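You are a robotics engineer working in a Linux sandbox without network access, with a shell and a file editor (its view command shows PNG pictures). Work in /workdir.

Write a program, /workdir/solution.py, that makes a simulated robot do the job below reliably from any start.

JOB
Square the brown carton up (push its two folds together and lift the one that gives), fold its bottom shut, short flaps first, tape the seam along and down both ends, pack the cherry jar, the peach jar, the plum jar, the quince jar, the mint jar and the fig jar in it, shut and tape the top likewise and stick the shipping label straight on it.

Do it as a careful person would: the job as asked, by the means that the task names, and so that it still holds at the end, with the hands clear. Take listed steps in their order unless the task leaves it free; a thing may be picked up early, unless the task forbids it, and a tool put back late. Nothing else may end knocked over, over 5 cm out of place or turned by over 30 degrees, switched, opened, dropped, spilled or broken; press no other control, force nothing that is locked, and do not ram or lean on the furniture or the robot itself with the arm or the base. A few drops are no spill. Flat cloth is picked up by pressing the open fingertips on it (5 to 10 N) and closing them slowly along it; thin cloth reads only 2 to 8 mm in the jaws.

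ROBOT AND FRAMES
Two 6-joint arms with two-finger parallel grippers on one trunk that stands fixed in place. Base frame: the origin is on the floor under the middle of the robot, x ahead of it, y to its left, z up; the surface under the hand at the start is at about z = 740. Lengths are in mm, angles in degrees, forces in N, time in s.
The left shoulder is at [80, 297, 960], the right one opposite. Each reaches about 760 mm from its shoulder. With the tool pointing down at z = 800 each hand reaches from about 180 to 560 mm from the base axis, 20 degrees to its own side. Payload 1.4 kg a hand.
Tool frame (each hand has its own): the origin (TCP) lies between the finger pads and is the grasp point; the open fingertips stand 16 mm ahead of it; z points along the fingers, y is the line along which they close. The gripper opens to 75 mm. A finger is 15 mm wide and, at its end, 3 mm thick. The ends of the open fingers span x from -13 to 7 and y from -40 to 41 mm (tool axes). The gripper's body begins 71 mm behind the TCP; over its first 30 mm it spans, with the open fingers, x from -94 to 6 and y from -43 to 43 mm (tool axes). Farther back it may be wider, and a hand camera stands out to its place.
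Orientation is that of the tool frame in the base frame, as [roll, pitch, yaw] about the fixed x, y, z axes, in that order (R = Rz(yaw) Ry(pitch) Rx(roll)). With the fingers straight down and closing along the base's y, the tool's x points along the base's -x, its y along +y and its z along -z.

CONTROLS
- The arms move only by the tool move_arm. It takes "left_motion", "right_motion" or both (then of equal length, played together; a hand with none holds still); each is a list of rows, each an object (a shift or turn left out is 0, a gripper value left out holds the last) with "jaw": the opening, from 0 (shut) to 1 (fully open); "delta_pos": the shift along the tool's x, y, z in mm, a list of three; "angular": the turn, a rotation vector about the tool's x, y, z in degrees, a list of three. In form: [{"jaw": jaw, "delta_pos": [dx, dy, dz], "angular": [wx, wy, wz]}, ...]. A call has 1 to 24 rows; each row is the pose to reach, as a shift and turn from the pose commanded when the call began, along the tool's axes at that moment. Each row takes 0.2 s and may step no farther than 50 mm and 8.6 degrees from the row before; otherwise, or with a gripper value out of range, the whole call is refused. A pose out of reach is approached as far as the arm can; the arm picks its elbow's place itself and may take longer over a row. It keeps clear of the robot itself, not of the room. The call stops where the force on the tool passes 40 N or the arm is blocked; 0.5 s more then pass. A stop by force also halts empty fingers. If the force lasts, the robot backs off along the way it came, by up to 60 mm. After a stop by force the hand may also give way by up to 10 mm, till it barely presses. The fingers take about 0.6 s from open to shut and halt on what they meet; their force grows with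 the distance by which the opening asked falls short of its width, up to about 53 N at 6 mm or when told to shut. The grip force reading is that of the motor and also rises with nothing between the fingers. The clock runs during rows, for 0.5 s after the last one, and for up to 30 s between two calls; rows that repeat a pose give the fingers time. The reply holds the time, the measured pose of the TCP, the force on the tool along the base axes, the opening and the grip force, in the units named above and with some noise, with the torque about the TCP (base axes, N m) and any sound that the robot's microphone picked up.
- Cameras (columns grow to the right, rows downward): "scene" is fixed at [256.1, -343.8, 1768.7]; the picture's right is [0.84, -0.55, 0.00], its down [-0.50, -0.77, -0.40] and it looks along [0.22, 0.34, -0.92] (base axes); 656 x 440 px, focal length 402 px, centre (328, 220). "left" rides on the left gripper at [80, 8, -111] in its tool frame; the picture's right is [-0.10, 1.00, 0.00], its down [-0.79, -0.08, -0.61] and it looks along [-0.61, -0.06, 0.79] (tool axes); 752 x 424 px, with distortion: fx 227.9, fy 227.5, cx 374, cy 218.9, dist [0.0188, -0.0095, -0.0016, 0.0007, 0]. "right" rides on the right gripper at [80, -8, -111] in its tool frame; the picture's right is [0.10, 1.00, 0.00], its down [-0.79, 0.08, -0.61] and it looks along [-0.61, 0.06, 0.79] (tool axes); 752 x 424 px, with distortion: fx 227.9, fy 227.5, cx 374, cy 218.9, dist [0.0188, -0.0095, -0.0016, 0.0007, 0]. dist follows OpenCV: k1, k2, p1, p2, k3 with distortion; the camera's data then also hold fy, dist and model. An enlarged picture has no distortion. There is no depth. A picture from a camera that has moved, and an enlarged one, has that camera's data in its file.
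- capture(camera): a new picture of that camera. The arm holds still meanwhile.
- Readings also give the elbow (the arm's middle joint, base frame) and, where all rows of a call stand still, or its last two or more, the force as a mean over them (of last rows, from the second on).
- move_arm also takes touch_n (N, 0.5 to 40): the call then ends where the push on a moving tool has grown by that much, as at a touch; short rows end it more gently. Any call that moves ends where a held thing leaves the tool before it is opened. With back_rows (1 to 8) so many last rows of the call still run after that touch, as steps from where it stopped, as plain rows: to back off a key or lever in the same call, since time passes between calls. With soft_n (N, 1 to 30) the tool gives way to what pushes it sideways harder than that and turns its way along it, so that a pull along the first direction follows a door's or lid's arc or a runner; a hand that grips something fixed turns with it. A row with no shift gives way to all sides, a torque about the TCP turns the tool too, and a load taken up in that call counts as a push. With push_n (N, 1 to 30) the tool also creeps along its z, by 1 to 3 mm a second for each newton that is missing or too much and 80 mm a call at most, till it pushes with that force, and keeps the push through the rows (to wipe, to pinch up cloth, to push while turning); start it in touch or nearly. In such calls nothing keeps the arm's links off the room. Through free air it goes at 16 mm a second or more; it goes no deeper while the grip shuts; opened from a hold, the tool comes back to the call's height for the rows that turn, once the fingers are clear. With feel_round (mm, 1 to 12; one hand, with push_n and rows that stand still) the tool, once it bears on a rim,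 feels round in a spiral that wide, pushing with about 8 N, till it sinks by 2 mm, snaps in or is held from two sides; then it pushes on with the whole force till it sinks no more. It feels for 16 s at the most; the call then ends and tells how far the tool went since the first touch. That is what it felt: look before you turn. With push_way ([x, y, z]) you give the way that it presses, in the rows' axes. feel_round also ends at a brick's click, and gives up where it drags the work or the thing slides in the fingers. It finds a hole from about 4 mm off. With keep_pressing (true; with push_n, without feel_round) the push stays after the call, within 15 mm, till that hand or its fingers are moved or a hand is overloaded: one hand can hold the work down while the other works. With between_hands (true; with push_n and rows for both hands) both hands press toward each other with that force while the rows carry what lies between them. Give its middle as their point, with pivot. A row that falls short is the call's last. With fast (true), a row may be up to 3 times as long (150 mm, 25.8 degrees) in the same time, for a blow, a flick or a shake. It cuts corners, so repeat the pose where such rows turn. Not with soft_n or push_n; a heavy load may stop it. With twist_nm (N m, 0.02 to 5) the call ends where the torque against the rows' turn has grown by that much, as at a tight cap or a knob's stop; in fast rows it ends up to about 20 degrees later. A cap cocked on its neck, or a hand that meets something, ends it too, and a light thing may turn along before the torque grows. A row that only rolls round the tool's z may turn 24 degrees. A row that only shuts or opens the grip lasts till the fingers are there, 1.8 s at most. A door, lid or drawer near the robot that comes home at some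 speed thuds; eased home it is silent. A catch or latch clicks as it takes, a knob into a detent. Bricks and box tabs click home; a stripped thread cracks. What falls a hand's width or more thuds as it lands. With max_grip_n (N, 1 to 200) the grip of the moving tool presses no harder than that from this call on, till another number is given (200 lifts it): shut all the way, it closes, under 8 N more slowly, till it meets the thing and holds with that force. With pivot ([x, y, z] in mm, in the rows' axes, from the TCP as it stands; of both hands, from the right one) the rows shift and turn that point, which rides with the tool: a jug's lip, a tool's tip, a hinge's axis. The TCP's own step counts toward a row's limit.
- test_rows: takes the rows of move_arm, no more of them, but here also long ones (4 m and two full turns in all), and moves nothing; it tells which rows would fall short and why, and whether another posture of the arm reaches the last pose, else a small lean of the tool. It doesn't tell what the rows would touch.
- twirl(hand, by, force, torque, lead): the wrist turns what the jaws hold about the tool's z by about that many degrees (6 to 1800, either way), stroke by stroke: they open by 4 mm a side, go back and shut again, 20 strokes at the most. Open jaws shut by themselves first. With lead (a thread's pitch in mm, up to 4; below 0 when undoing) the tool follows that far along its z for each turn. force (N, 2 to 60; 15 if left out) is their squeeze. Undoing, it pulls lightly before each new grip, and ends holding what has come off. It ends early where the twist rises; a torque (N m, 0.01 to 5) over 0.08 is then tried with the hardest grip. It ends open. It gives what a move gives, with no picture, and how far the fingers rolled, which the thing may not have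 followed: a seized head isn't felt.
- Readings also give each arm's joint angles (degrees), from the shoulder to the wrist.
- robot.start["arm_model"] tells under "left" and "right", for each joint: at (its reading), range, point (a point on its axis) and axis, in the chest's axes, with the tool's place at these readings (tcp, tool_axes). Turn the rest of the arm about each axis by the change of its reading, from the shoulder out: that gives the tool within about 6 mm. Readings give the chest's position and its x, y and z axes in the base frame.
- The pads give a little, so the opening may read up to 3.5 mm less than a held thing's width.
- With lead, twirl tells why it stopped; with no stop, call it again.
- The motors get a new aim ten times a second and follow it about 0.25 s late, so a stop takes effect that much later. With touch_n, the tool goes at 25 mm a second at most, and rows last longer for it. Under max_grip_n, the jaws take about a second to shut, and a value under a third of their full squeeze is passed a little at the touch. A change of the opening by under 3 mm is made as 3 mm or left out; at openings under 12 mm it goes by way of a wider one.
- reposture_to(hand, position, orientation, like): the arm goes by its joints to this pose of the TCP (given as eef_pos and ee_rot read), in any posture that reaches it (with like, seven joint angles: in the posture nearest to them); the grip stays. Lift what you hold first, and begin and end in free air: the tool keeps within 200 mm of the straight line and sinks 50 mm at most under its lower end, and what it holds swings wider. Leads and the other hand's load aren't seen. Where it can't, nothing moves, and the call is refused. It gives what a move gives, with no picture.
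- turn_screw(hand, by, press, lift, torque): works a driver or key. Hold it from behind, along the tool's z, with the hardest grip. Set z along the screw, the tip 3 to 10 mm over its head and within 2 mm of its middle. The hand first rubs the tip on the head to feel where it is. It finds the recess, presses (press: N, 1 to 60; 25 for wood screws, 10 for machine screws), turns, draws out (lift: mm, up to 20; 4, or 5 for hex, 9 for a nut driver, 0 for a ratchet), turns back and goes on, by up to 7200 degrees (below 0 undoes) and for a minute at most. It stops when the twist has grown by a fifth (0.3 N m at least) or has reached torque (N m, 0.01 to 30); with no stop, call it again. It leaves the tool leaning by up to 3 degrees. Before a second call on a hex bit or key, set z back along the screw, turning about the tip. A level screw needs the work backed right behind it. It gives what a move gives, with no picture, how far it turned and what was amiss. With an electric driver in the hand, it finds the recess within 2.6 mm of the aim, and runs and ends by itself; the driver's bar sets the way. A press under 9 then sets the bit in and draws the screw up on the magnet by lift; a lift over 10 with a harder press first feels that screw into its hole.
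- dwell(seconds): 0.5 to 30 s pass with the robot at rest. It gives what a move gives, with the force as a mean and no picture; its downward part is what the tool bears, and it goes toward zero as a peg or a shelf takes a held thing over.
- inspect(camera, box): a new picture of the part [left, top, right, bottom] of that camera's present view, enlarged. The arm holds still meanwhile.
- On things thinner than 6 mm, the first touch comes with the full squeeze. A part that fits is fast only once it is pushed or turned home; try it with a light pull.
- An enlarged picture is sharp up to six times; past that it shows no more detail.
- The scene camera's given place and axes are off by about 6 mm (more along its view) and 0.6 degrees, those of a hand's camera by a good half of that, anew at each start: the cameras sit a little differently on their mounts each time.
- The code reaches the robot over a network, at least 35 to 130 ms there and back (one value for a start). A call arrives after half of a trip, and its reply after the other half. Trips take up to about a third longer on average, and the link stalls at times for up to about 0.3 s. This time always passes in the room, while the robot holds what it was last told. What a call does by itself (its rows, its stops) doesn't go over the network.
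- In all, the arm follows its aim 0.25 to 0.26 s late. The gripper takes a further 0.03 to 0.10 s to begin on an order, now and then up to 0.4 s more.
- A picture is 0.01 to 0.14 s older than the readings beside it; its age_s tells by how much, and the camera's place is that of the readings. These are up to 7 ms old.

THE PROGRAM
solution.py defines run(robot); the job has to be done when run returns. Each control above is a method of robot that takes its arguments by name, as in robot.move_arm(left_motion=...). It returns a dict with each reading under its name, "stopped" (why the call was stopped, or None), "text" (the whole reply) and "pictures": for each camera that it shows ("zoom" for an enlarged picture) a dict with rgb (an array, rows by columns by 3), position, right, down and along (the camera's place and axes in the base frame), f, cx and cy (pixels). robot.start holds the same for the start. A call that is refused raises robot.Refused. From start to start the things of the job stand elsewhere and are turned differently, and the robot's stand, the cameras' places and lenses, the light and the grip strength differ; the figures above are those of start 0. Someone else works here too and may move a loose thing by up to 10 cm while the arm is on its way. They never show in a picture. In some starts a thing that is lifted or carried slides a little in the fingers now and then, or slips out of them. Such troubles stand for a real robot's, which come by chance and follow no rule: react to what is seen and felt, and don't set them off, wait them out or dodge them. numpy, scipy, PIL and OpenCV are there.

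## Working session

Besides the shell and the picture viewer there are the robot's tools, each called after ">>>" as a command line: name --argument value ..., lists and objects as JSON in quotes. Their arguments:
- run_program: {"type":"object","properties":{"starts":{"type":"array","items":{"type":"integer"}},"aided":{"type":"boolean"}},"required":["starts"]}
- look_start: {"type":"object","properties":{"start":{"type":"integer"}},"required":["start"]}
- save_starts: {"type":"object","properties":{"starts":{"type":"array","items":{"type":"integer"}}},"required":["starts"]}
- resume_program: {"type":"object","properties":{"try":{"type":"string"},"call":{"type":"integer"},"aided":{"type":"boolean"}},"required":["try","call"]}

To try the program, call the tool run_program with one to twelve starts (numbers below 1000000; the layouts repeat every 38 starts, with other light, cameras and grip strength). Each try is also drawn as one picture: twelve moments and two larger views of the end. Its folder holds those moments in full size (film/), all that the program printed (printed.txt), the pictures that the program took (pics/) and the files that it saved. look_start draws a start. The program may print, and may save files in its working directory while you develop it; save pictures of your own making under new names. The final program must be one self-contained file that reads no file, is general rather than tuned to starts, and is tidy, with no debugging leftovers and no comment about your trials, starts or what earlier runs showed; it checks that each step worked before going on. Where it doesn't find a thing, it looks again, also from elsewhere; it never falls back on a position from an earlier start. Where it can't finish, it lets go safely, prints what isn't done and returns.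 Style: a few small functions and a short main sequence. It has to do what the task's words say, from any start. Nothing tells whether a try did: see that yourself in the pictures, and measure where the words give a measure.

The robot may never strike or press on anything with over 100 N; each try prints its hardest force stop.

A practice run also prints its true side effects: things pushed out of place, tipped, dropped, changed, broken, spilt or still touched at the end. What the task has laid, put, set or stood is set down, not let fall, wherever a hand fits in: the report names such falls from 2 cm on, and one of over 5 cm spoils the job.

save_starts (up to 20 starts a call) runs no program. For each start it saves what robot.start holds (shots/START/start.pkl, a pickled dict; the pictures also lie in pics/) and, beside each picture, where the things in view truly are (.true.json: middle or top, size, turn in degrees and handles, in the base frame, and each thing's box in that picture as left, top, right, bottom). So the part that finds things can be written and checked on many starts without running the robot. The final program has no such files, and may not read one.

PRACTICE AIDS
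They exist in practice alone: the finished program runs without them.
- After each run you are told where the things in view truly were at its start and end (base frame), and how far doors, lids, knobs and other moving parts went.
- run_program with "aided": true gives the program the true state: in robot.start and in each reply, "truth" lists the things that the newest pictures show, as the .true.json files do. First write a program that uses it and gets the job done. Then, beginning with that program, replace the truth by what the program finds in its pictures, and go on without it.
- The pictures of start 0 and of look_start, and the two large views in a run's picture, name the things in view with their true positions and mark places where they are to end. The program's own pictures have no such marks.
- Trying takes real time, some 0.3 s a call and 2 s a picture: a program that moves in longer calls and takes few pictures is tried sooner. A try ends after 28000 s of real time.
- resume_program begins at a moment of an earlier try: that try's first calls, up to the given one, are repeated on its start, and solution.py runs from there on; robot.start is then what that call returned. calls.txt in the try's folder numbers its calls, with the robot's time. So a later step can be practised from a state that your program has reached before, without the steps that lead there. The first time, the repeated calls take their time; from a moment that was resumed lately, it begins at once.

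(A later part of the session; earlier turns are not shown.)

View /workdir/pics/a.png

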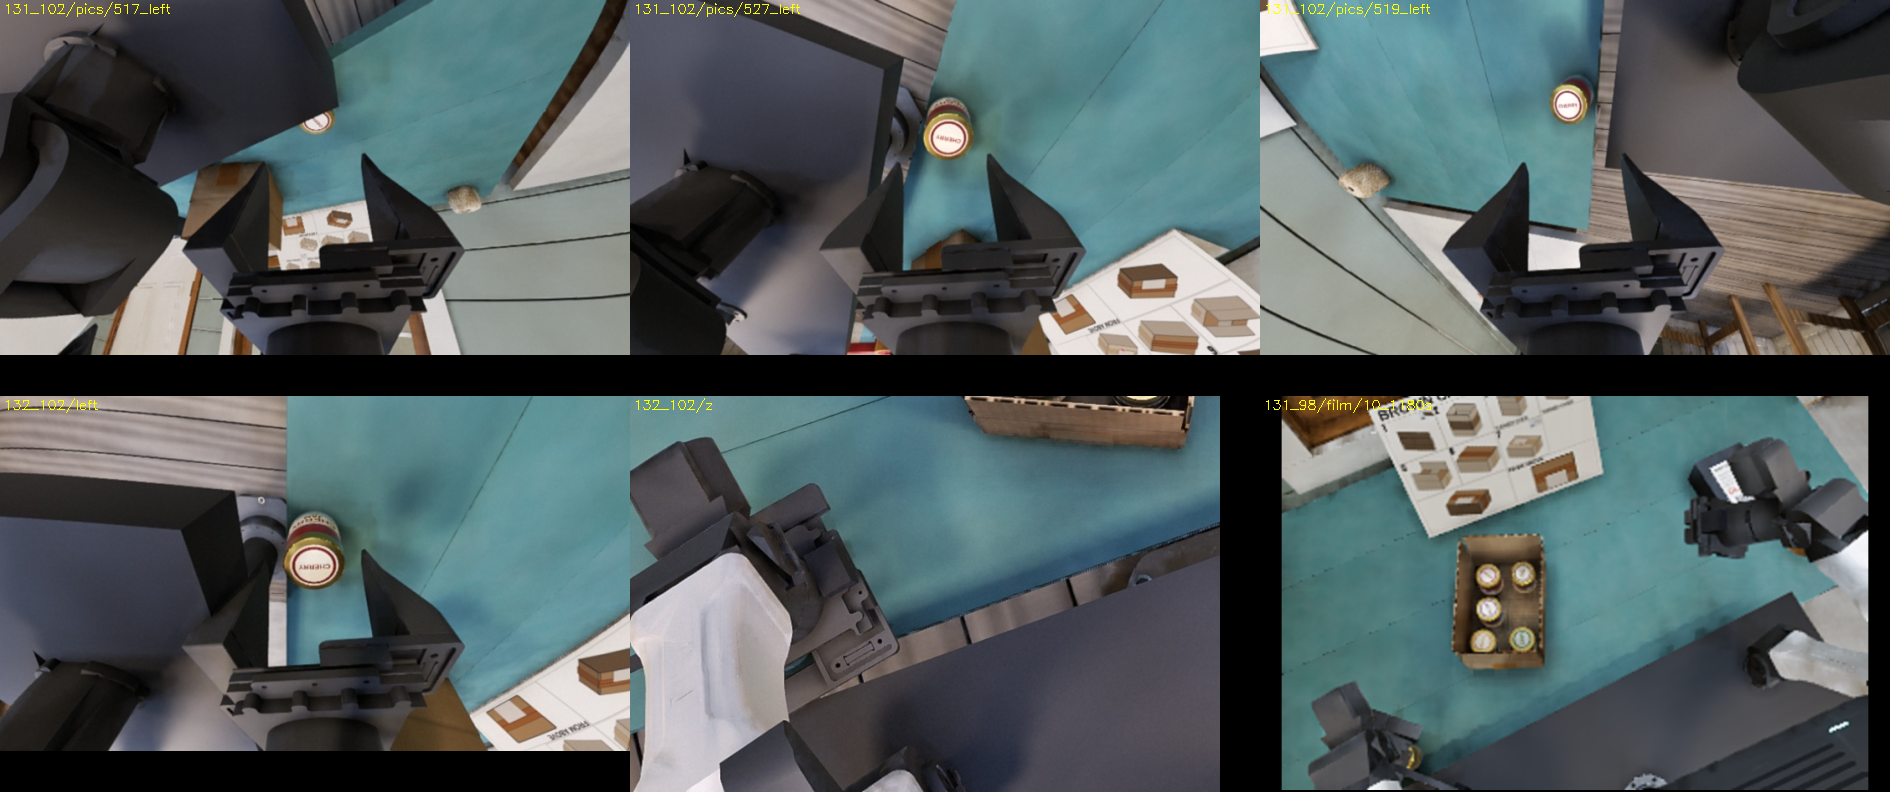

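```bash
cd /workdir/src && cat geo.py fetch.py
```

```text
"""Erects, packs, tapes and labels a carton. Millimetres, degrees and newtons; poses are 4 x 4 matrices in the base frame."""
import re
from contextlib import suppress

import cv2
import numpy as np
from numpy.linalg import inv, norm
from scipy.linalg import block_diag
from scipy.ndimage import gaussian_filter1d
from scipy.optimize import linear_sum_assignment
from scipy.spatial.transform import Rotation

TABLE = 740.0
LEFT, RIGHT = SIDES = ('left', 'right')
BOTH = 'both'
SIGN = {LEFT: 1, RIGHT: -1}
SHOULDER = {side: np.array([60, 300 * k, 960]) for side, k in SIGN.items()}
X, Y, Z = np.eye(3)
DOWN = np.diag([-1.0, 1.0, -1.0])


class Trouble(Exception):
    """A step did not go as meant."""


# ---------------------------------------------------------------- geometry

def vec(*v):
    return np.array(v, float)


def unit(v):
    return np.asarray(v, float) / norm(v, axis=-1, keepdims=True)


def sincos(deg):
    return np.sin(np.radians(deg)), np.cos(np.radians(deg))


def bearing(v):
    return np.degrees(np.arctan2(v[1], v[0]))


def wrapped(deg, period=360):
    return (deg + period / 2) % period - period / 2


def turn(w):
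    return cv2.Rodrigues(np.radians(np.asarray(w, float)))[0]


def rot(axis, deg):
    return turn(unit(axis) * deg)


def rotvec(R):
    return np.degrees(Rotation.from_matrix(R).as_rotvec())


def frame(z, x):
    """Axes with the third along z and the first as near to x as can be."""
    z = unit(z)
    x = unit(x - np.dot(x, z) * z)
    return np.column_stack([x, np.cross(z, x), z])


def pose(p, R=np.eye(3)):
    T = np.eye(4)
    T[:3, :3], T[:3, 3] = R, p
    return T


def placed(x, y, yaw, z=TABLE):
    return pose((x, y, z), rot(Z, yaw))


def held(p, R, spot=(0, 0, 16)):
    """The pose with axes R that brings this spot of the tool (by default its tip) to p."""
    return pose(p - R @ vec(*spot), R)


def touching(p, R):
    """The pose with axes R in which the shut fingertips just touch a level face at p."""
    return raised(held(p, R), 3 * abs(R[2, 1]) + max(-7 * R[2, 0], 11 * R[2, 0]))


def at(T, p):
    return np.asarray(p, float) @ np.swapaxes(T[..., :3, :3], -1, -2) + (T[:3, 3] if T.ndim == 2 else T[..., None, :3, 3])


def raised(T, height):
    return pose(T[:3, 3] + height * Z, T[:3, :3])


def nudged(T, twist):
    return pose(T[:3, 3] + twist[:3], turn(twist[3:]) @ T[:3, :3])


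def gap(A, B):
    """The shift and turn that take pose A to pose B."""
    return np.r_[B[:3, 3] - A[:3, 3], rotvec(B[:3, :3] @ A[:3, :3].T)]


def between(A, B, share):
    return nudged(A, share * gap(A, B))


def grid(*axes):
    return np.stack(np.meshgrid(*axes, indexing='ij'), -1).reshape(-1, len(axes)).astype(float)


# ---------------------------------------------------------------- the arms' build

LIMITS = np.array([[-148, 148], [-88, 118], [2, 175], [-88, 88], [2, 178], [-118, 118]], float)
WRIST, LENS = vec(-44, 0, -166.3), vec(80, 0, -111)
STIFFNESS = vec(5.3, 4.6, 4.6, 0.29, 0.27, 0.18)
FRICTION = vec(0.06, 0.25, 0.15, 0.9, 0.85, 1.0)
BACKLASH = vec(0.16, 0.08, 0.05, 0.45, 0.43, 0.53)
# An arm's hidden faults: joint zeros, sag under gravity, mounting, link lengths, camera mount.
FAULT_MEAN = vec(0, 0, -.4, 0, .2, 0, .04, .07, .6, .35, *[0] * 5, -.5, -.8, 0, 0, 0, 1, 0, 0, 0)
FAULT_SPREAD = vec(.8, .8, 1, 2.2, 1.4, 2.8, .05, .12, .35, .3, 5, 4, 3, .3, .3, 1.6, 1.6, 1.5, 3.4, 2.6, 3.6, .35, .3, .3)


def chain(side, q):
    """Joint places, joint axes and the tool's pose at the six joint angles q."""
    s = SIGN[side]
    places = [vec(x, 300 * s, z) for x, z in ((60, 919), (80, 960), (80, 1224), (325, 1284), (325, 1210), (325, 1175))]
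    T, P, A = np.eye(4), [], []
    for p, a, deg in zip(places, (-s * Z, Y, Y, Y, s * X, s * Z), q - vec(0, 0, 90, 90, 90, 0)):
        P.append(at(T, p))
        A.append(T[:3, :3] @ a)
        T = T @ held(p, turn(a * deg), p)
    return np.array(P), np.array(A), T @ pose((281, 300 * s, 1043.7), DOWN)


def joints(side, T):
    """The joint angles that put the tool at T (one pose or many); the elbow's passes its end where T is too far."""
    s, R, upper, fore = SIGN[side], T[..., :3, :3], 264, np.hypot(245, 60)
    w = T[..., :3, 3] + R @ WRIST - SHOULDER[side]
    swing = np.arctan2(w[..., 1], w[..., 0])
    c, n = np.cos(swing), np.sin(swing)
    z, x, w = [(c * v[..., 0] + n * v[..., 1], c * v[..., 1] - n * v[..., 0], v[..., 2]) for v in (R[..., 2], R[..., 0], w)]
    pitch, lean = np.arctan2(-z[0], -z[2]), np.arcsin(np.clip(z[1], -1, 1))
    c, n = np.cos(pitch), np.sin(pitch)
    out, up = w[0] + 74 * n - 20, w[2] + 74 * c
    stretch = (out ** 2 + up ** 2 - upper ** 2 - fore ** 2) / (2 * upper * fore)
    bend = np.arccos(np.clip(stretch, -1, 0.997))
    shoulder = np.arctan2(out, up) - np.arctan2(fore * np.sin(bend), upper + fore * np.cos(bend))
    elbow = bend + np.arctan2(60, 245)
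    roll = np.arctan2(-np.sin(lean) * (n * x[0] + c * x[2]) - np.cos(lean) * x[1], n * x[2] - c * x[0])
    wrist = wrapped(pitch - shoulder - elbow + np.pi, 2 * np.pi)
    return np.degrees(np.stack([-s * swing, shoulder, elbow - np.maximum(stretch - 0.997, 0), wrist, np.pi / 2 + s * lean, s * roll], -1))


def forearm(side, q):
    """Points along the middle of the forearm, from the elbow to the wrist."""
    q = q[..., None]
    (s, c), upper, fore = sincos(-SIGN[side] * q[..., 0, :]), sincos(q[..., 1, :]), sincos(q[..., 1, :] + q[..., 2, :] - 13.8)
    out, up = [264 * a + b * np.linspace(0, 252, 6) for a, b in zip(upper, fore)]
    return np.stack([60 + c * (20 + out), 300 * SIGN[side] + s * (20 + out), 960 + up], -1)


def margin(side, T):
    """About how many degrees the arm has to spare at T, before a joint's end, full stretch, the trunk's plate and mast, or its own upper arm."""
    q = joints(side, T)
    ends = np.minimum(q - LIMITS[:, 0], LIMITS[:, 1] - q).min(-1)
    stretch = 516 * (1 - sincos((q[..., 2] - 13.8) / 2)[1]) + 3 * np.minimum(q[..., 2] - 18.2, 0)
    parts, fore = at(T, [(-21, 0, -75), WRIST, LENS + (5, 0, -16)]), forearm(side, q)
    x, y, z = np.moveaxis(np.concatenate([parts, fore[..., -1:, :]], -2), -1, 0)
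    trunk = np.minimum(np.max([x - (228, 187, 187, 182), np.abs(y) - 470, z - (922, 975, 960, 970)], 0), np.hypot(x + 30, y) - 90).min(-1)
    upper = SHOULDER[side] + (fore[..., :1, :] - SHOULDER[side]) * np.linspace(0, 0.6, 4)[:, None]
    return np.min([ends, (stretch - 3) / 2.2, trunk / 3, (norm(upper - parts[..., 2:, :], axis=-1).min(-1) - 93) / 3], 0)


def faults(side, q):
    """How each fault shifts and turns the tool (6 x 24); the first six are the joints' own turns."""
    P, A, T = chain(side, q)

    def spin(axis, centre):
        return np.r_[np.radians(np.cross(axis, T[:3, 3] - centre)), axis]

    def slide(axis):
        return np.r_[axis, 0, 0, 0]

    masses = [(1.45, (P[1] + P[2]) / 2), (1.0, (P[2] + P[3]) / 2), (0.45, 0.3 * P[3] + 0.7 * P[4]), (0.4, P[5]), (0.7, at(T, (-35, 0, -90)))]
    turns = [spin(a, c) for a, c in zip(A, P)]
    sags = [turns[j] * sum(A[j] @ np.cross(c - P[j], -0.00981 * m * Z) for m, c in masses[j - 1:]) for j in (1, 2, 3, 4)]
    mounting = [slide(a) for a in (X, Y, Z)] + [spin(a, P[0]) for a in (X, Y)]
    lengths = [slide(unit(P[j + 1] - P[j])) for j in (1, 2, 3)]
    camera = [slide(a) for a in T[:3, :3].T] + [spin(a, at(T, LENS)) for a in T[:3, :3].T]
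    return np.array(turns + sags + mounting + lengths + camera).T


def gaze(target, azimuth, dip, spin=0, distance=380):
    """The tool's pose from which its camera sees the target clear of the fingers, looking along azimuth and down by dip."""
    R = rot(Z, azimuth) @ rot(Y, dip - 90) @ DOWN @ rot(Z, spin)
    return held(target - distance * R[:, 2], R @ rot(Y, 15), LENS)


# ---------------------------------------------------------------- picking up and putting down

def locate(cell, side, thing):
    """Finds a thing anew from where the hand is, else from elsewhere."""
    for distance in (None, 330, 420):
        view = cell.look(side, vec(*thing.state[:2], TABLE + 40), distance) if distance else cell.view(side)
        if cell.room.renew([view], thing):
            return
    raise Trouble(f'the {thing.name} was not found')


def seek_jar(cell, side, jar):
    """Finds a jar that may have been moved or knocked over."""
    views = cell.look_round(side, jar.state, 290)
    spot, score = cell.room.likeliest_lid(views, jar.state[:2] + spread((200, 200), (3, 3)), [jar])
    if score > 0.45:
        jar.state, jar.lying = vec(*spot, 0), False
    elif cell.room.find_fallen(views, jar, 200, 90):
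        jar.state, jar.moves = max(jar.state, jar.state + 180 * Z, key=lambda state: lid_end(views, state)), 0
    else:
        raise Trouble('a jar was not found')


def seek_gun(cell, side, gun):
    """Finds the gun, which may have fallen and rolled off."""
    with suppress(Trouble):
        return locate(cell, side, gun)
    found = spotted_gun([cell.look(side, vec(x, y, TABLE + 40), 400) for x, y in ((280, -560), (520, -560), (520, -200), (280, -200))])
    if not found:
        raise Trouble('the tape gun was not found')
    gun.state = found.state


def take(cell, side, thing, choose):
    """Picks a thing up with the grip that choose gives for its present place. Returns the tool's pose in the thing's frame."""
    arm = cell.arm[side]
    arm.missed = thing
    for _ in range(4):
        T = choose()
        cell.travel(side, raised(T, 70), jaw=thing.opening + np.clip(2 * cell.ease(side, T, [thing], thing.opening) - 9, 0, 7))
        grip = inv(thing.pose()) @ T
        locate(cell, side, thing)
        if norm(gap(cell.goal(side), raised(thing.pose() @ grip, 70))[:3]) < 12:
            T = thing.pose() @ grip
            cell.go(side, raised(T, 40), T, step=14, hold=1)
            grip = grip @ nudged(np.eye(4), gap(np.eye(4), inv(T) @ arm.true()) * (1, 0, 1, 0, 1, 0))
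            if arm.behind()[2] < -12 or abs(cell.grip(side, 0) - thing.width) > 6:
                raise Trouble(f'the {thing.name} is not in the fingers')
            cell.load(side, thing, grip)
            arm.missed = None
            cell.go(side, raised(T, 12), step=8)
            return grip
    raise Trouble(f'the {thing.name} does not keep still')


def check_gun(cell):
    """Finds out how the gun has shifted in the fingers. Returns whether it could be seen."""
    arm, view = cell.arm[RIGHT], cell.view(RIGHT)
    gun, states = HeldGun(arm.true(), arm.grip), spread((24, 0, 12, 36), (2, 1, 4, 2))
    borne, shown = contrast([view], gun, np.array([gun.pose(state) for state in states]) @ inv(gun.pose()), (2, 4))
    gun.state = states[(borne / (shown + 20) - np.abs(states[:, 3] - 1) / 100).argmax()]
    change, _, support = refine(view, gun, np.diag(np.r_[10, 3, 15, 6, np.zeros(48)] ** 2), reaches=(14, 10, 6, 4, 3, 2, 2))
    if support > 0.4:
        cell.room.lifted.remove(arm.thing)
        cell.load(RIGHT, arm.thing, inv(gun.pose(gun.state + change[:4])) @ gun.tool)
    return support > 0.4


def put(cell, side, place):
    """Sets what the hand holds down at this x, y and yaw."""
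    arm = cell.arm[side]
    cell.travel(side, raised(arm.thing.pose(place) @ arm.grip, 70))
    if arm.thing is cell.room.gun and arm.grip[0, 0] > 0:
        check_gun(cell)
    T = arm.thing.pose(place) @ arm.grip
    if isinstance(arm.thing, Jar) and cell.touch_down(side, T, (62, 56, 50)) > 56:
        cell.room.kept.append(solid((0, 0, 0), (0, 0, LID), 0, placed(*place)))
        raise Trouble('something stands where the jar is to go')
    cell.go(side, raised(T, 12), step=10)
    cell.go(side, raised(T, -1), step=5, hold=1)
    cell.release(side, place, arm.thing.opening)
    cell.go(side, raised(T, 70), step=18)


def follow_jars(cell, side):
    """Looks whether the jars on the table are still where they are thought to be."""
    jars = [jar for jar in cell.room.jars if jar not in cell.room.lifted]
    if jars:
        views = cell.look_round(side, np.mean([jar.state for jar in jars], 0), 380)
        for jar in jars:
            cell.room.renew(views, jar, True)


def jar_grips(side, spot, leans):
    azimuth = bearing(spot[:2] - SHOULDER[side][:2])
    ways = [(lean, yaw) for lean in leans for yaw in (range(-105, 106, 15) if lean <= 0 else (-25, 0, 25))]
    turns = [rot(Z, azimuth + yaw) @ rot(Y, -lean) @ DOWN for lean, yaw in ways]
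    return [held(vec(*spot[:2], TABLE + 55 - abs(lean) / 8), R, -2 * SIGN[side] * Y) for R, (lean, _) in zip(turns, ways)], np.array(ways)


# Grips across a lying jar; with the first three it can be stood up.
ACROSS = np.array([pose((-3, 0, 44), rot(Z, 180 * (lean < 0)) @ rot(Y, -lean) @ DOWN) for lean in (55, -45, 45, 90, -90, 70, -70, 110, -110, 130, -130)])


def jar_grip(cell, side, jar, leans=(0, 15, 30, 40, 50, 57, 64, -15, -30)):
    """The best grip on a jar, upright if that can be, and its ease."""
    grips, ways = jar_grips(side, jar.state, leans)
    grips, costs = (jar.pose() @ ACROSS, 6 * (np.arange(len(ACROSS)) > 2)) if jar.lying else (grips, np.abs(ways) @ (0.1, 0.01))
    best, ease = cell.easiest(side, [[T, raised(T, 70)] for T in grips], [jar], 68, costs, 9)
    return grips[best], ease


def astray(spots, spare=0):
    """How far jars at these spots are from the store left of the work, where the left hand can take them from above."""
    reach = norm(spots[..., :2] - SHOULDER[LEFT][:2], axis=-1)
    return np.maximum(315 + 2 * spare - spots[..., 1], 0) / 3 + np.maximum(reach + spare - 445, 0)


def crowding(room, spots):
    """How far jars at these spots are inside the room that the fingers need round a fallen jar."""
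    return sum(np.maximum(95 - norm(spots[..., :2] - jar.state[:2], axis=-1), 0) for jar in room.jars if jar.lying and jar not in room.lifted)


def store_jar(cell, side):
    """Stands the jar in this hand in the store, or as far toward it as the hand can. One that this grip cannot stand up is laid where the next grip can."""
    jar, grip = cell.arm[side].thing, cell.arm[side].grip
    jar.lying &= grip[2, 2] > -0.48
    L = inv(placed(0, 0, 0)) @ jar.pose((0, 0, 0))
    needs = [(side, raised(L @ T, h)) for T in [grip] + [ACROSS[int(grip[1, 1] < 0)]] * int(jar.lying) for h in (0, 70)]
    spots = grid(np.arange(240, 640, 15), np.arange(-100, 600 if side == LEFT else 140, 15), range(-90, 91, 15))
    spots[:, 2] -= bearing(grip[:3, 1]) - 90
    spots[:, 2] += bearing((spots - SHOULDER[side]).T)
    costs = astray(spots, 15) / 8 + crowding(cell.room, spots) - np.minimum(spots[:, 1], 540) / 150 - spots[:, 0] / 300
    place, ease = cell.best_place(spots, TABLE, needs, at(L, np.vstack([disc(0, 0, 30, 27), np.outer((5, 30, 56), Z)])), [jar], disc(0, 0, 0, 25), costs, 68, 9)
    put(cell, side, place if ease > 2 or margin(side, jar.pose() @ grip) < 0 else jar.state)
    jar.moves += 1


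def move_jar(cell, jars):
    """Stores the handiest of these jars."""
    eases = {(side, jar): min(jar_grip(cell, side, jar)[1], 7) - 5 * (side == RIGHT) - 3 * jar.moves + astray(jar.state) / 500 for side in SIDES for jar in jars}
    side, jar = max(eases, key=eases.get)
    cell.rest(OTHER[side])
    take(cell, side, jar, lambda: jar_grip(cell, side, jar)[0])
    store_jar(cell, side)


def clear_jars(cell):
    """Stores the jars that lie, stand in the way or stand too far off to be packed."""
    def stray(jar):
        return astray(jar.state) + crowding(cell.room, jar.state) > 0 or jar_grip(cell, LEFT, jar, (0,))[1] < 1

    while strays := [jar for jar in cell.room.jars if jar.moves < 3 and stray(jar)]:
        move_jar(cell, strays)


# The gun is moved with the hand's camera toward its butt, but can only be worked with the camera toward its roller.
CARRY_GRIPS = [pose((-120 + 0.9 * lean, -27, 23), rot(Y, -lean) @ DOWN) for lean in (30, 20, 10, 0)]
WORK_GRIP, *SPARE_GRIPS = [pose((x, -27, 25), rot(Y, -lean) @ DOWN @ rot(Z, 180)) for x, lean in ((-75.5, 21), (-75, 0), (-80, -20), (-95, -38))]


def gun_grip(cell, grips, *places):
    """The one of these grips that best suits where the gun lies and these other places, and its ease."""
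    options = [[raised(G @ grip, h) for G in (cell.room.gun.pose(), *places) for h in (0, 70)] for grip in grips]
    best, ease = cell.easiest(RIGHT, options, [cell.room.gun], 55, np.arange(len(grips)) / 2, 8)
    return options[best][0], ease


def take_gun(cell, grips, *places):
    return take(cell, RIGHT, cell.room.gun, lambda: gun_grip(cell, grips, *places)[0])


def shove_gun(cell):
    """Pushes the gun off from the robot by its roll."""
    gun = cell.room.gun
    way = [gun.pose() @ held((x, 4, z), rot(Z, 90) @ DOWN) for x, z in ((-68, 90), (-68, 25), (-5, 25), (-25, 25), (-25, 90))]
    cell.travel(RIGHT, way[0], jaw=0)
    cell.go(RIGHT, *way[1:], step=10)
    gun.state[:2] = at(gun.pose(), 45 * X)[:2]
    locate(cell, RIGHT, gun)


def gun_park(cell, grips):
    """A place for the gun off to the right that suits these grips and the working grip."""
    gun, spots = cell.room.gun, grid(np.arange(200, 620, 15), np.arange(-660, -150, 15), range(-180, 180, 10))
    costs = np.maximum(at(frames(spots), gun.outline())[..., 1].max(1) + 400, 0) / 15
    needs = [(RIGHT, raised(grip, h)) for grip in grips + [WORK_GRIP] for h in (0, 70)]
    return cell.best_place(spots, TABLE, needs, gun.outline(), [gun], disc(0, 0, 0, 60), costs, 55, 12)[0]


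def park_gun(cell):
    """Lays the gun out of the way, turned so that it can be taken for work."""
    room, grips = cell.room, CARRY_GRIPS
    if gun_grip(cell, [WORK_GRIP] + SPARE_GRIPS)[1] > max(gun_grip(cell, grips)[1], 0):
        grips = [WORK_GRIP] + SPARE_GRIPS
    elif margin(RIGHT, room.gun.pose() @ grips[-1]) < 0 and room.gun.state[0] < 420:
        shove_gun(cell)
    grip = take_gun(cell, grips)
    room.gun_park = gun_park(cell, [grip, way_home(cell)[1]])
    put(cell, RIGHT, room.gun_park)
    cell.rest(RIGHT)


def keep_parked(cell):
    """Parks the gun anew if a fall has left it elsewhere."""
    off = cell.room.gun.state - cell.room.gun_park
    if norm(off[:2]) > 50 or abs(wrapped(off[2])) > 20 or gun_grip(cell, [WORK_GRIP])[1] < 0:
        park_gun(cell)


def way_home(cell):
    """Where the gun was, or as near there as the hand gets, and a grip that suits that place."""
    places = cell.room.gun_home.state + np.outer((0, 12, 24, 32), X)
    spares = margin(RIGHT, frames(places)[:, None] @ np.array(CARRY_GRIPS))
    best = np.minimum(spares.max(1), 2).argmax()
    return places[best], CARRY_GRIPS[np.minimum(spares[best], 8).argmax()]


def return_gun(cell):
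    place = way_home(cell)[0]
    if gun_grip(cell, CARRY_GRIPS, placed(*place))[1] < -3:
        keep_parked(cell)
    take_gun(cell, CARRY_GRIPS, placed(*place))
    put(cell, RIGHT, place)
    cell.rest()
```

```bash
cd /workdir/src && cat pack.py shift.py plan.py
```

```text
# ---------------------------------------------------------------- packing

SLOTS = [(row, end) for row in (1, -1) for end in (1, -1, 0)]


def into_slot(row, end, up=0, back=0):
    """The tool with a jar in a slot. A jar at an end goes in leaning, so that the hand clears the short flap, and rocks upright."""
    return pose((end * (45 - back), 39 * row, up - 39.7 - 4 * (end == 0)), rot(Y, -15 * end)) @ pose((25 * end, 0, 55), frame(-Z, row * Y))


def way_in(row, end):
    over = [pose((35 * end, 39 * row, height), rot(Y, -lean) @ frame(-Z, row * Y)) for height, lean in ((192, 14), (115, 4 + 6 * end))]
    return over + [into_slot(row, end, 25, 12), into_slot(row, end, 8)]


PACK_NEEDS = [(LEFT, T) for slot in SLOTS for T in way_in(*slot)]


def pack_jar(cell, row, end):
    """Fills a slot with the handiest jar; if none can be taken from above, one is stood somewhere better instead."""
    F, room = bring(cell, PACK_NEEDS, enough=2 if cell.room.packed else 7), cell.room
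    eases = {jar: jar_grip(cell, LEFT, jar, (0,))[1] for jar in room.jars if not jar.lying}
    if max(eases.values(), default=-9) < -3:
        return move_jar(cell, room.jars)
    jar = max(eases, key=lambda jar: min(eases[jar], 9) - jar.state[1] / 200)
    take(cell, LEFT, jar, lambda: jar_grip(cell, LEFT, jar, (0,))[0])
    way = [F @ T for T in way_in(row, end)]
    cell.travel(LEFT, way[0])
    confirm(cell)
    cell.go(LEFT, *way[1:], step=15)
    cell.go(LEFT, F @ into_slot(row, end, -1), step=4)
    if abs(cell.arm[LEFT].width - jar.width) > 6 or cell.arm[LEFT].behind()[2] < -18:
        raise Trouble('the jar has not gone down into its slot')
    cell.release(LEFT, (*at(F, (70 * end, 39 * row, 0))[:2], 0), 73 if end else 57)
    room.jars.remove(jar)
    room.packed.append(jar)
    cell.go(LEFT, F @ into_slot(row, end, 30), step=10)
    cell.go(LEFT, F @ into_slot(row, end, 45, 15), way[1], way[0])
    see_carton(cell)


def pack_jars(cell):
    while cell.room.jars:
        pack_jar(cell, *SLOTS[len(cell.room.packed)])


# ---------------------------------------------------------------- labelling

SKEWS = (-60, -45, -30, -15, -1, 1, 15, 30, 45)
LABEL_PLACES = [placed(0, y, yaw, TOP) for y in (-38, 38) for yaw in (0, 180)]


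def nip(x, z, skew, pitch=30):
    """The fingertips here, to hold the label's end by its faces. They point along x, turned by skew and down by pitch, with their broad backs trailing."""
    return held((x, 0, z), rot(Y, pitch) @ rot(Z, skew) @ frame(X, -np.sign(skew) * Y))


def peeling(skew, pitch):
    """The way under the label's free end, up to where that is pinched, and on till the label is off its feeder."""
    s, c = sincos(pitch)
    stops = (20 * s - 78, 20 * c + 58), (20 * s - 47.5, 20 * c + 56), (-19 - 20.8 * c, 75 + 20.8 * s), (-34, 115), (-32, 155), (-45, 200)
    return np.array([nip(x, z, skew, pitch) for x, z in stops])


def laying(skew):
    """The way that lays the drooping label down from its far end on, and then leaves it."""
    return np.array([nip(x, z, skew) for x, z in ((0, 90), (-6, 68), (-22, 45), (-31, 28), (-39, 6), (-41, 12), (-53, 18), (-76, 26), (-78, 70))])


def dab(place, x, height=0):
    return touching(place[:3, 3] + (x, 0, height), rot(X, 20) @ rot(Y, -25) @ DOWN)


def label_needs(place, skew):
    return [*place @ laying(skew)[::2], dab(place, 38), dab(place, -38)]


def plan_label(cell):
    """How to take the label and where to lay it: skew, pitch and place. What spares moving the carton comes first."""
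    label, carton, plans = cell.room.label, cell.room.carton, []
    for skew in SKEWS:
        steep, taking = cell.easiest(RIGHT, [label.pose() @ peeling(skew, pitch) for pitch in (30, 45)], [label], 40, vec(0, 2), 8)
        k, giving = cell.easiest(RIGHT, level(carton) @ np.array([label_needs(place, skew) for place in LABEL_PLACES]), [carton], 0, np.arange(4) / 2, 8)
        plans.append((merit(min(taking, max(giving, giving / 50 - 3)), 8) - steep - abs(abs(skew) - 30) / 30, skew, 30 + 15 * steep, LABEL_PLACES[k]))
    return max(plans, key=lambda plan: plan[0])[1:]


def on_feeder(cell):
    label = cell.room.label
    return refind([cell.look(RIGHT, at(label.pose(), (0, 0, 75)), 260)], label)


def peel_label(cell):
    """Brings the carton within reach, and takes the label. The jaws prise it loose little by little; its jump as it comes free may read as a slip."""
    label = cell.room.label
    skew, pitch, place = plan_label(cell)
    bring(cell, [(RIGHT, T) for T in label_needs(place, skew)], enough=2)
    if not on_feeder(cell):
        raise Trouble('the label is not on its feeder')
    way = label.pose() @ peeling(skew, pitch)
    cell.travel(RIGHT, way[0], jaw=40)
    cell.go(RIGHT, *way[1:3], step=4)
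    label.laying = skew, place
    for width in (28, 18, 12, 6, 0):
        with suppress(Trouble):
            cell.grip(RIGHT, width)
    cell.go(RIGHT, way[3], step=5)
    cell.go(RIGHT, *way[4:], step=10)


def lay_label(cell, F, skew, place):
    way = F @ place @ laying(skew)
    cell.go(RIGHT, *sweep(RIGHT, cell.goal(RIGHT), raised(way[0], 30)), way[0])
    cell.go(RIGHT, *way[1:5], step=4)
    cell.go(RIGHT, way[5], jaw=12, hold=2)
    cell.go(RIGHT, *way[6:8], step=4)
    cell.go(RIGHT, way[8], step=15)
    cell.travel(RIGHT, F @ dab(place, 38, 40), jaw=0)
    for x in (38, 0, -38):
        cell.press({RIGHT: [F @ dab(place, x, 20), F @ dab(place, x)]}, {RIGHT: -10 * Z})
        cell.lift(20, RIGHT)


def label_skew(cell, views):
    """By how much the label is askew on the carton's top, or None if the views do not show it there."""
    yaw = cell.room.carton.state[2]
    label = StuckLabel(cell.room.carton.state[:3])
    return abs(wrapped(label.state[2] - yaw, 90)) if refind(views, label) else None


def stick_label(cell):
    """After a trouble, a label that was pinched and has left its feeder is not fetched again."""
    room = cell.room
    room.kept = room.gun_home.solids()
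    if not room.label.laying or on_feeder(cell):
        peel_label(cell)
    lay_label(cell, level(room.carton), *room.label.laying)
    askew = label_skew(cell, see_carton(cell))
    if askew is None or askew > 12:
        raise Trouble('the label does not lie straight on the carton')


# ---------------------------------------------------------------- moving the carton

OUT = np.array([-Y, X, Y, -X])
HUG_SPOT = vec(5, 0, 16)
HUG_AXES = {side: frame(-0.72 * k * Y - 0.69 * Z, -X) @ rot(Y, -7) for side, k in SIGN.items()}
HUG_OUT = {side: k * HUG_AXES[side][1] for side, k in SIGN.items()}


def level(carton):
    """The level frame at the carton's middle that all work on it is given in."""
    return placed(*carton.state[:3], carton.pose()[2, 3])


def shell(carton):
    """Points on the carton in its level frame, and on the ground that it needs to turn on."""
    points = skin(*carton.bounds()) @ carton.axes.T
    return np.vstack([points, disc(0, 0, points[:, 2].min(), min(norm(points[:, :2], axis=1).max(), 135))])


def drags():
    """Holds with a fingertip of each hand pressed on the flat carton."""
    return [{side: pose((0, 0, 0), rot(Z, a)) @ touching((0, k * min(108 / (abs(sincos(a)[0]) + 0.01), 130), 5 - k), rot(X, -22 * k) @ rot(Y, -lean) @ DOWN)
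             for side, k in SIGN.items()} for a in (-80, -60, -40, -20, 0, 20, 40) for lean in (5, 22)]


def pinch(k, lean):
    return pose(76.7 * OUT[k] + 88 * Z, rot(Y, -lean) @ DOWN)


def pinches(carton):
    """Holds on one of the long flaps that stand up."""
    return [{side: pinch(k, lean)} for k in (0, 2) if abs(carton.state[4 + k]) < 25 for side in SIDES for lean in (10, 25, 38, -15, -35)]


def hugs(yaw, middle, swings):
    """Holds between both hands' fingertips on the long walls or, at a yaw of 90, the short ones; the wrists stand back by each pair of swings."""
    return [{side: pose((0, 0, 0), rot(Z, yaw)) @ held(middle + k * (115.5 if yaw else 80.5) * Y, rot(Y, swing) @ HUG_AXES[side], HUG_SPOT)
             for (side, k), swing in zip(SIGN.items(), pair)} for pair in swings]


def drag(cell, hold, path):
    for side, T in hold.items():
        cell.travel(side, raised(path[0] @ T, 30), jaw=0)
    confirm(cell)
    cell.press({side: path[0] @ T for side, T in hold.items()}, dict.fromkeys(hold, -7 * Z))
    cell.move({side: path[0] @ T for side, T in hold.items()}, push={side: 4 * unit((path[-1] @ T - path[0] @ T)[:3, 3] + 1e-6) - 7 * Z for side, T in hold.items()})
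    cell.move({side: [F @ T for F in path] for side, T in hold.items()}, step=12, hold=2)
    cell.lift(40, *hold)


def carry(cell, hold, path):
    (side, T), = hold.items()
    cell.travel(side, raised(path[0] @ T, 70), jaw=64)
    confirm(cell)
    cell.go(side, path[0] @ T, step=15)
    cell.grip(side, 0)
    cell.go(side, *[raised(F @ T, 3) for F in path], path[-1] @ T, step=15)
    for _ in range(3):
        cell.go(side, push=cell.arm[side].push + 0.3 * cell.arm[side].behind() * (1, 1, 0), hold=1)
    cell.go(side, push=0 * Z, hold=1)
    cell.grip(side, 30)
    cell.go(side, raised(cell.goal(side), 70))


def hug(cell, hold, path):
    def both(places, off=0, force=0, **options):
        cell.move({side: [F @ T @ pose(off * HUG_OUT[side]) for F in places] for side, T in hold.items()},
                  push={side: -force * (places[-1] @ T)[:3, :3] @ HUG_OUT[side] for side, T in hold.items()}, **options)

    for side, T in hold.items():
        cell.travel(side, path[0] @ T @ pose(35 * HUG_OUT[side]), jaw=0)
        cell.arm[side].spot = HUG_SPOT
    confirm(cell)
    both(path[:1], 3, step=10)
    both(path[:1] * 4, force=15)
    both(path, force=15, step=15)
    both(path[-1:] * 4)
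    both(path[-1:], 35, step=10)
    for arm in cell.arm.values():
        arm.unload()


def carton_place(cell, needs, body, z, feet, spots=None):
    """The best place near the carton's present one for these needs, or the best of these spots, and its ease."""
    carton = cell.room.carton
    if spots is None:
        spots = grid(np.arange(270, 600, 15), np.arange(-200, 201, 20), np.arange(-112.5, 38, 7.5) + 60 * carton.axes[2, 1].round())
        spots = carton_place(cell, needs, body, z, feet, spots)[0] + spread((10, 20, 5), (5, 10, 2.5))
    costs = norm(spots[:, :2] - carton.state[:2], axis=1) / 80 + np.abs(spots[:, 2] - carton.state[2]) / 30
    return cell.best_place(spots, z, needs, body, [carton], feet, costs)


def footing(carton):
    return 0.75 * skin(*carton.bounds()) @ carton.axes.T


def ways_to_move(carton):
    """The movers and holds that suit the carton as it is. An open tube would fold up in a hug."""
    if carton.state[3] > 172:
        return [(drag, hold) for hold in drags()]
    shut, swings = max(carton.state[[4, 6]].min(), carton.state[8]) > 40, grid(*[(-50, -35, -20, -5, 15)] * 2)
    middles = [(0, vec(0, 0, -60))] if carton.axes[2, 2] < 0.5 else [(0, 0 * X), (0, -35 * X), (0, 35 * X), (0, -70 * X), (90, 0 * X)]
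    return [(carry, hold) for hold in pinches(carton)] + [(hug, hold) for yaw, middle in middles for hold in hugs(yaw, middle, swings) if shut]


def plan_shift(cell, ways, needs, body, then=(), spots=None):
    """The way that takes the carton to the best place for the needs and for these further moves: mover, hold, place and ease."""
    carton, F, plans = cell.room.carton, level(cell.room.carton), []
    for mover, hold in ways:
        near = [(side, P) for side, T in hold.items() for P in (T, T @ pose(35 * HUG_OUT[side]) if mover is hug else raised(T, 70))]
        first = min(cell.ease(side, F @ T, [carton]) for side, T in near)
        if first > 0:
            held_needs = near + [(side, move @ T) for side, T in hold.items() for move in then]
            feet = np.vstack([footing(carton), *[at(move, -55 * Z) for move in then]])
            place, ease = carton_place(cell, needs + held_needs, body, F[2, 3], feet, spots)
            plans.append((mover, hold, place, min(ease, 3 * first + 2)))
            if plans[-1][3] > 14:
                break
    return max(plans + [(None, None, None, -np.inf)], key=lambda plan: plan[3] + (plan[0] is carry))


def path_to(carton, place):
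    return list(frames(np.linspace(carton.state[:3], place, 9), level(carton)[2, 3]))


def plan_stage(cell, needs, body, in_stages):
    """The way to the best place for the needs or, if it takes two holds to drag the carton there, to halfway."""
    carton, ways = cell.room.carton, ways_to_move(cell.room.carton)
    direct = plan_shift(cell, ways, needs, body)
    if in_stages and direct[0] is drag and direct[3] < 5:
        ideal, best = carton_place(cell, needs, body, level(carton)[2, 3], footing(carton))
        halfway = plan_shift(cell, ways, [], shell(carton), spots=(carton.state[:3] + ideal) / 2 + spread((45, 45, 5), (15, 15, 5)))
        if best > max(direct[3], 0) + 3 and halfway[3] > 3:
            return *halfway[:3], best
    return direct


def bring(cell, needs, body=np.zeros((0, 3)), enough=7, least=-5):
    """Moves the carton until the hands' needs, and these points of what they carry, fit where it stands. Returns its level frame."""
    carton, miss = cell.room.carton, 0
    for tries_left in range(5, -1, -1):
        ease = carton_place(cell, needs, np.vstack([body, 0 * Z]), level(carton)[2, 3], footing(carton), carton.state[None, :3])[1]
        if ease > enough or not tries_left:
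            break
        mover, hold, place, better = plan_stage(cell, needs, np.vstack([body, shell(carton)]), tries_left > 3)
        if better < ease + 2 or better < 2 < ease:
            break
        aim = place + miss
        mover(cell, hold, path_to(carton, aim))
        carton.state[:3] = aim
        see_carton(cell)
        miss = 0.7 * np.clip(aim - carton.state[:3], (-20, -20, -6), (20, 20, 6))
    if ease < least:
        raise Trouble('there is no room to work on the carton')
    return level(carton)


def resting(F, points):
    """The pose F, raised or lowered until the lowest of these points in it is on the table."""
    return raised(F, TABLE - at(F, points)[:, 2].min())


def tumble(carton, axle, turn):
    """The poses, in the carton's level frame, through which it swings by turn about this rising axle, hangs, and is pressed down onto its next face."""
    points = corners(*carton.bounds()) @ carton.axes.T
    poses = [raised(resting(held(axle, rot(Y, angle), axle), points), -level(carton)[2, 3]) for angle in range(0, 91, 5)]
    heights = np.array([at(P, axle)[2] for P in poses])
    swing = [raised(P, lift) for P, lift in zip(poses, np.maximum.accumulate(heights) - heights + np.linspace(8, 14, len(poses)))][:turn // 5 + 1]
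    down = raised(swing[-1], heights[-1] - at(swing[-1], axle)[2])
    return swing + swing[-1:] * 8 + [raised(down, 20), raised(down, 8), raised(down, -3)]


def tip_over(cell):
    """Turns the carton a quarter turn away from the robot. It is held behind its centre of mass, so that its weight swings it the same way.
    The swing onto its end stops short, since it runs ahead of the hands and, set down past upright, would rock back toward the table's edge."""
    carton = cell.room.carton
    lying = carton.axes[2, 2] < 0.5
    axle, turn = (vec(-30, 0, 0), 90) if lying else (vec(-32, 0, -6), 75)
    holds, moves = hugs(0, axle, ((-62, -40), (-55, -48), (-45, -58), (-35, -35))), tumble(carton, axle, turn)
    bring(cell, [(side, T @ pose(off * HUG_OUT[side])) for side, T in holds[1].items() for off in (0, 35)], enough=2 if lying else 7)
    body = np.vstack([at(move, shell(carton)) for move in moves[::6] + moves[-1:]])
    _, hold, place, ease = plan_shift(cell, [(hug, hold) for hold in holds], [], body, [moves[10], moves[18], moves[-1]])
    if ease < 0:
        raise Trouble('there is no room to turn the carton over')
    path = path_to(carton, place)
    end, form = (*(path[-1] @ moves[-1])[:2, 3], place[2]), carton.state[3:]
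    carton.else_forms = [(np.eye(3), np.r_[end, form]), (rot(Y, 90), np.r_[end, form]), (np.eye(3), np.r_[end, 180 - form[0], form[[5, 8, 7, 6, 1, 4, 3, 2]]])]
    hug(cell, hold, [path[0], *[raised(F, 8) for F in path], *[path[-1] @ move for move in moves]])
    carton.axes, carton.state = carton.else_forms.pop(1 + lying)
    see_carton(cell)


def turn_over(cell):
    for _ in range(4):
        if cell.room.carton.state[8] < 45:
            tip_over(cell)
    if cell.room.carton.state[8] < 45:
        raise Trouble('the carton does not turn over')


# ---------------------------------------------------------------- keeping clear

def hand_points(width):
    """Points on the skin of a hand with its jaws this wide open, in tool axes: 24 on the fingers, then the rest."""
    finger = np.vstack([np.linspace(FINGER[k], FINGER[k + 4], 3) for k in (1, 3, 5, 7)]) + (0, width / 2, 0)
    return np.vstack([finger, finger * (1, -1, 1), grid((-94, -60, -27, 7), (-44, 0, 44), (-68, -90)), grid((-75, -13), (-32, 32), (-125, -160, -195)), CAMERA])


def limb(side, T, width, load=np.zeros((0, 3))):
    """Hand, load, forearm and the motor that stands out from the wrist as balls: their centres and radii."""
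    hand, q = at(T, np.vstack([hand_points(width), load])), joints(side, T)
    (s, c), (up, back) = sincos(-SIGN[side] * q[..., :1]), sincos(q[..., 1:4].sum(-1, keepdims=True))
    motor = at(T, [WRIST]) + 62 * np.stack([-back * c, -back * s, up], -1)
    return np.concatenate([hand, forearm(side, q), motor], -2), np.r_[np.zeros(hand.shape[-2]), 70, [42] * 5, 32]


def apart(one, other):
    """The gap between two limbs."""
    return (norm(one[0][..., None, :] - other[0][..., None, :, :], axis=-1) - one[1][:, None] - other[1]).min((-1, -2))


def merit(ease, enough):
    """Ease counts for nothing past enough, and much where it is scant."""
    return np.minimum(ease, enough) + 8 * np.minimum(ease - 4, 0)


def frames(spots, z=TABLE):
    """The poses of these rows of x, y and yaw."""
    return moves_about(np.zeros(3), spots * (1, 1, 0) + z * Z, spots * Z)


def mirrored(side, target, azimuth, dip, spin, distance):
    """A gaze that is given for the left hand, for either hand."""
    k = SIGN[side]
    return gaze(vec(*target) * (1, k, 1), k * azimuth, dip, k * spin, distance)


REST = {side: mirrored(side, (440, 20, 790), -55, 40, 15, 520) for side in SIDES}
OTHER = {LEFT: RIGHT, RIGHT: LEFT}


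class Cell(Rig):
    """The robot in its room."""

    def __init__(self, robot):
        super().__init__(robot)
        self.room = Room()

    def view(self, side):
        return View(self.arm[side], self.arm[OTHER[side]], self.call('capture', camera=side)['pictures'][side])

    def load(self, side, thing, grip):
        """Notes that the hand holds the thing, with the tool at grip in the thing's frame. What is held far from its weight may droop."""
        arm = self.arm[side]
        arm.thing, arm.grip, arm.load = thing, grip, at(inv(grip), thing.outline())
        arm.weight, arm.centre = thing.weight, at(inv(grip), thing.centre)
        if arm.centre[0] < -60:
            arm.load = np.vstack([arm.load, arm.load @ rot(Y, 22).T])
        self.room.lifted.append(thing)

    def release(self, side, place, opening):
        """Lets go of what the hand holds, which now stands at this x, y and yaw."""
        arm = self.arm[side]
        arm.thing.state = vec(*place)
        self.room.lifted.remove(arm.thing)
        arm.unload()
        self.grip(side, opening)

    def ease(self, side, poses, but=(), width=0):
        """About how many degrees or double millimetres the arm has to spare at each pose, before its limits, the table, a thing or a pose that it failed to reach."""
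        (centres, radii), marks = limb(side, poses, width), [0 * Z, WRIST, LENS]
        barred = [norm(at(poses, marks) - at(T, marks), axis=-1).max(-1) / 3 - 12 for T in self.arm[side].barred]
        return np.min([margin(side, poses), self.room.clearance(centres, but, radii) / 2, (centres[..., 24:, 2].min(-1) - TABLE + 6) / 2, *barred], 0)

    def easiest(self, side, options, but=(), width=0, costs=0, enough=15):
        """The index and ease of the best of these options, each of which is some poses that are all needed."""
        eases = self.ease(side, np.array(options), but, width).min(1)
        best = (merit(eases, enough) - costs).argmax()
        return best, eases[best]

    def freedom(self, side, poses, width):
        """How far the arm and its load keep from the table, the things and the other arm at each pose."""
        other = self.arm[OTHER[side]]
        centres, radii = own = limb(side, poses, width, self.arm[side].load)
        gaps = self.room.clearance(centres, (), radii), centres[..., 2].min(-1) - TABLE, apart(own, limb(other.side, other.goal, other.jaw, other.load)) - 25
        return np.min(gaps, 0)

    def travel(self, side, T, jaw=None):
        """Takes the hand to T through free air."""
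        A, width = self.goal(side), max(self.arm[side].jaw, jaw or 0)
        if norm(gap(A, T)) < 0.1 and jaw in (None, self.arm[side].jaw):
            return
        if margin(side, T) < -6:
            raise Trouble(f'the {side} hand cannot reach its work')
        exits, entries = [[[]] + [[B] for B in (raised(E, 40), raised(E, 90), raised(E, 160), E @ pose((0, 0, -70)), pose((0, 110 * SIGN[side], 30)) @ E,
                                                sweep(side, E, REST[side], 2)[0]) if margin(side, B) > 3] for E in (A, T)]

        def rated(stops):
            path = np.array([P for a, b in zip([A] + stops, stops + [T]) for P in sweep(side, a, b)])
            room = np.minimum(self.freedom(side, path, width), 6 * margin(side, path) + 10)
            return (np.maximum(28 - room, 0) ** 2).sum() / 20 + len(path), room, path

        ways = [rated([])]
        if ways[0][1].min() < 28:
            ways += [rated(first + middle + last) for first in exits for last in entries for middle in ([], [REST[side]])]
        _, room, path = min(ways, key=lambda way: way[0])
        if room.min() < min(0, room[0], room[-1]) - 3:
            raise Trouble(f'the {side} hand has no free way')
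        self.go(side, *path, jaw=jaw, push=(0, 0, 0), step=45)
        if norm(self.arm[side].force()) > 14:
            self.settle(side)
            self.go(side, T)

    def rest(self, *sides):
        for side in sides or SIDES:
            self.travel(side, REST[side], jaw=None if self.arm[side].thing else 0)

    def look(self, side, target, distance=330, skew=0, slope=70):
        """A view of the target, as near to this skew from the arm's own direction and to this slope as the arm can."""
        azimuth = bearing(target - SHOULDER[side]) + skew
        ways = grid((-30, 0, 30), (70, 60, 50, 40), (-40, 0, 40), (0, 80))
        options = [[gaze(target, azimuth + aside, dip, spin, distance + more)] for aside, dip, spin, more in ways]
        self.travel(side, options[self.easiest(side, options, costs=np.abs(ways - (0, slope, 0, 0)) @ (0.02, 0.2, 0.02, 0.05))[0]][0])
        return self.view(side)

    def look_round(self, side, spot, distance):
        """Views of a spot on the table from three sides."""
        return [self.look(side, vec(*spot[:2], TABLE + 30), distance, skew, 50) for skew in (-50, 0, 50)]

    def best_place(self, spots, z, needs, body, but, feet, costs=0, width=0, enough=18):
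        """Of these places for a thing, the one at which the hands' needs (side, pose in the thing's frame) and its body fit best, and how well."""
        places, pairs, needs = frames(spots, z), [T for side, T in needs if side == BOTH], [need for need in needs if need[0] != BOTH]
        scores = np.min([margin(side, places @ T) for side, T in needs] + [self.room.vacant(at(places, feet)).min(1) / 2], 0)
        costs = costs + 0 * scores
        rank = merit(scores, enough) - costs
        best = (-np.inf, None, None)
        for part in np.array_split(np.argsort(-rank), len(rank) // 200 + 1):
            if rank[part[0]] <= best[0]:
                break
            F = places[part]
            eases = np.min([scores[part], self.room.clearance(at(F, body), but) / 2, *[self.ease(side, F @ T, but, width) for side, T in needs],
                            *[(apart(limb(LEFT, F @ A, 0), limb(RIGHT, F @ B, 0)) - 35) / 2 for A, B in pairs]], 0)
            merits = merit(eases, enough) - costs[part]
            best = max(best, (merits.max(), spots[part[merits.argmax()]], eases[merits.argmax()]), key=lambda entry: entry[0])
        return best[1:]
```

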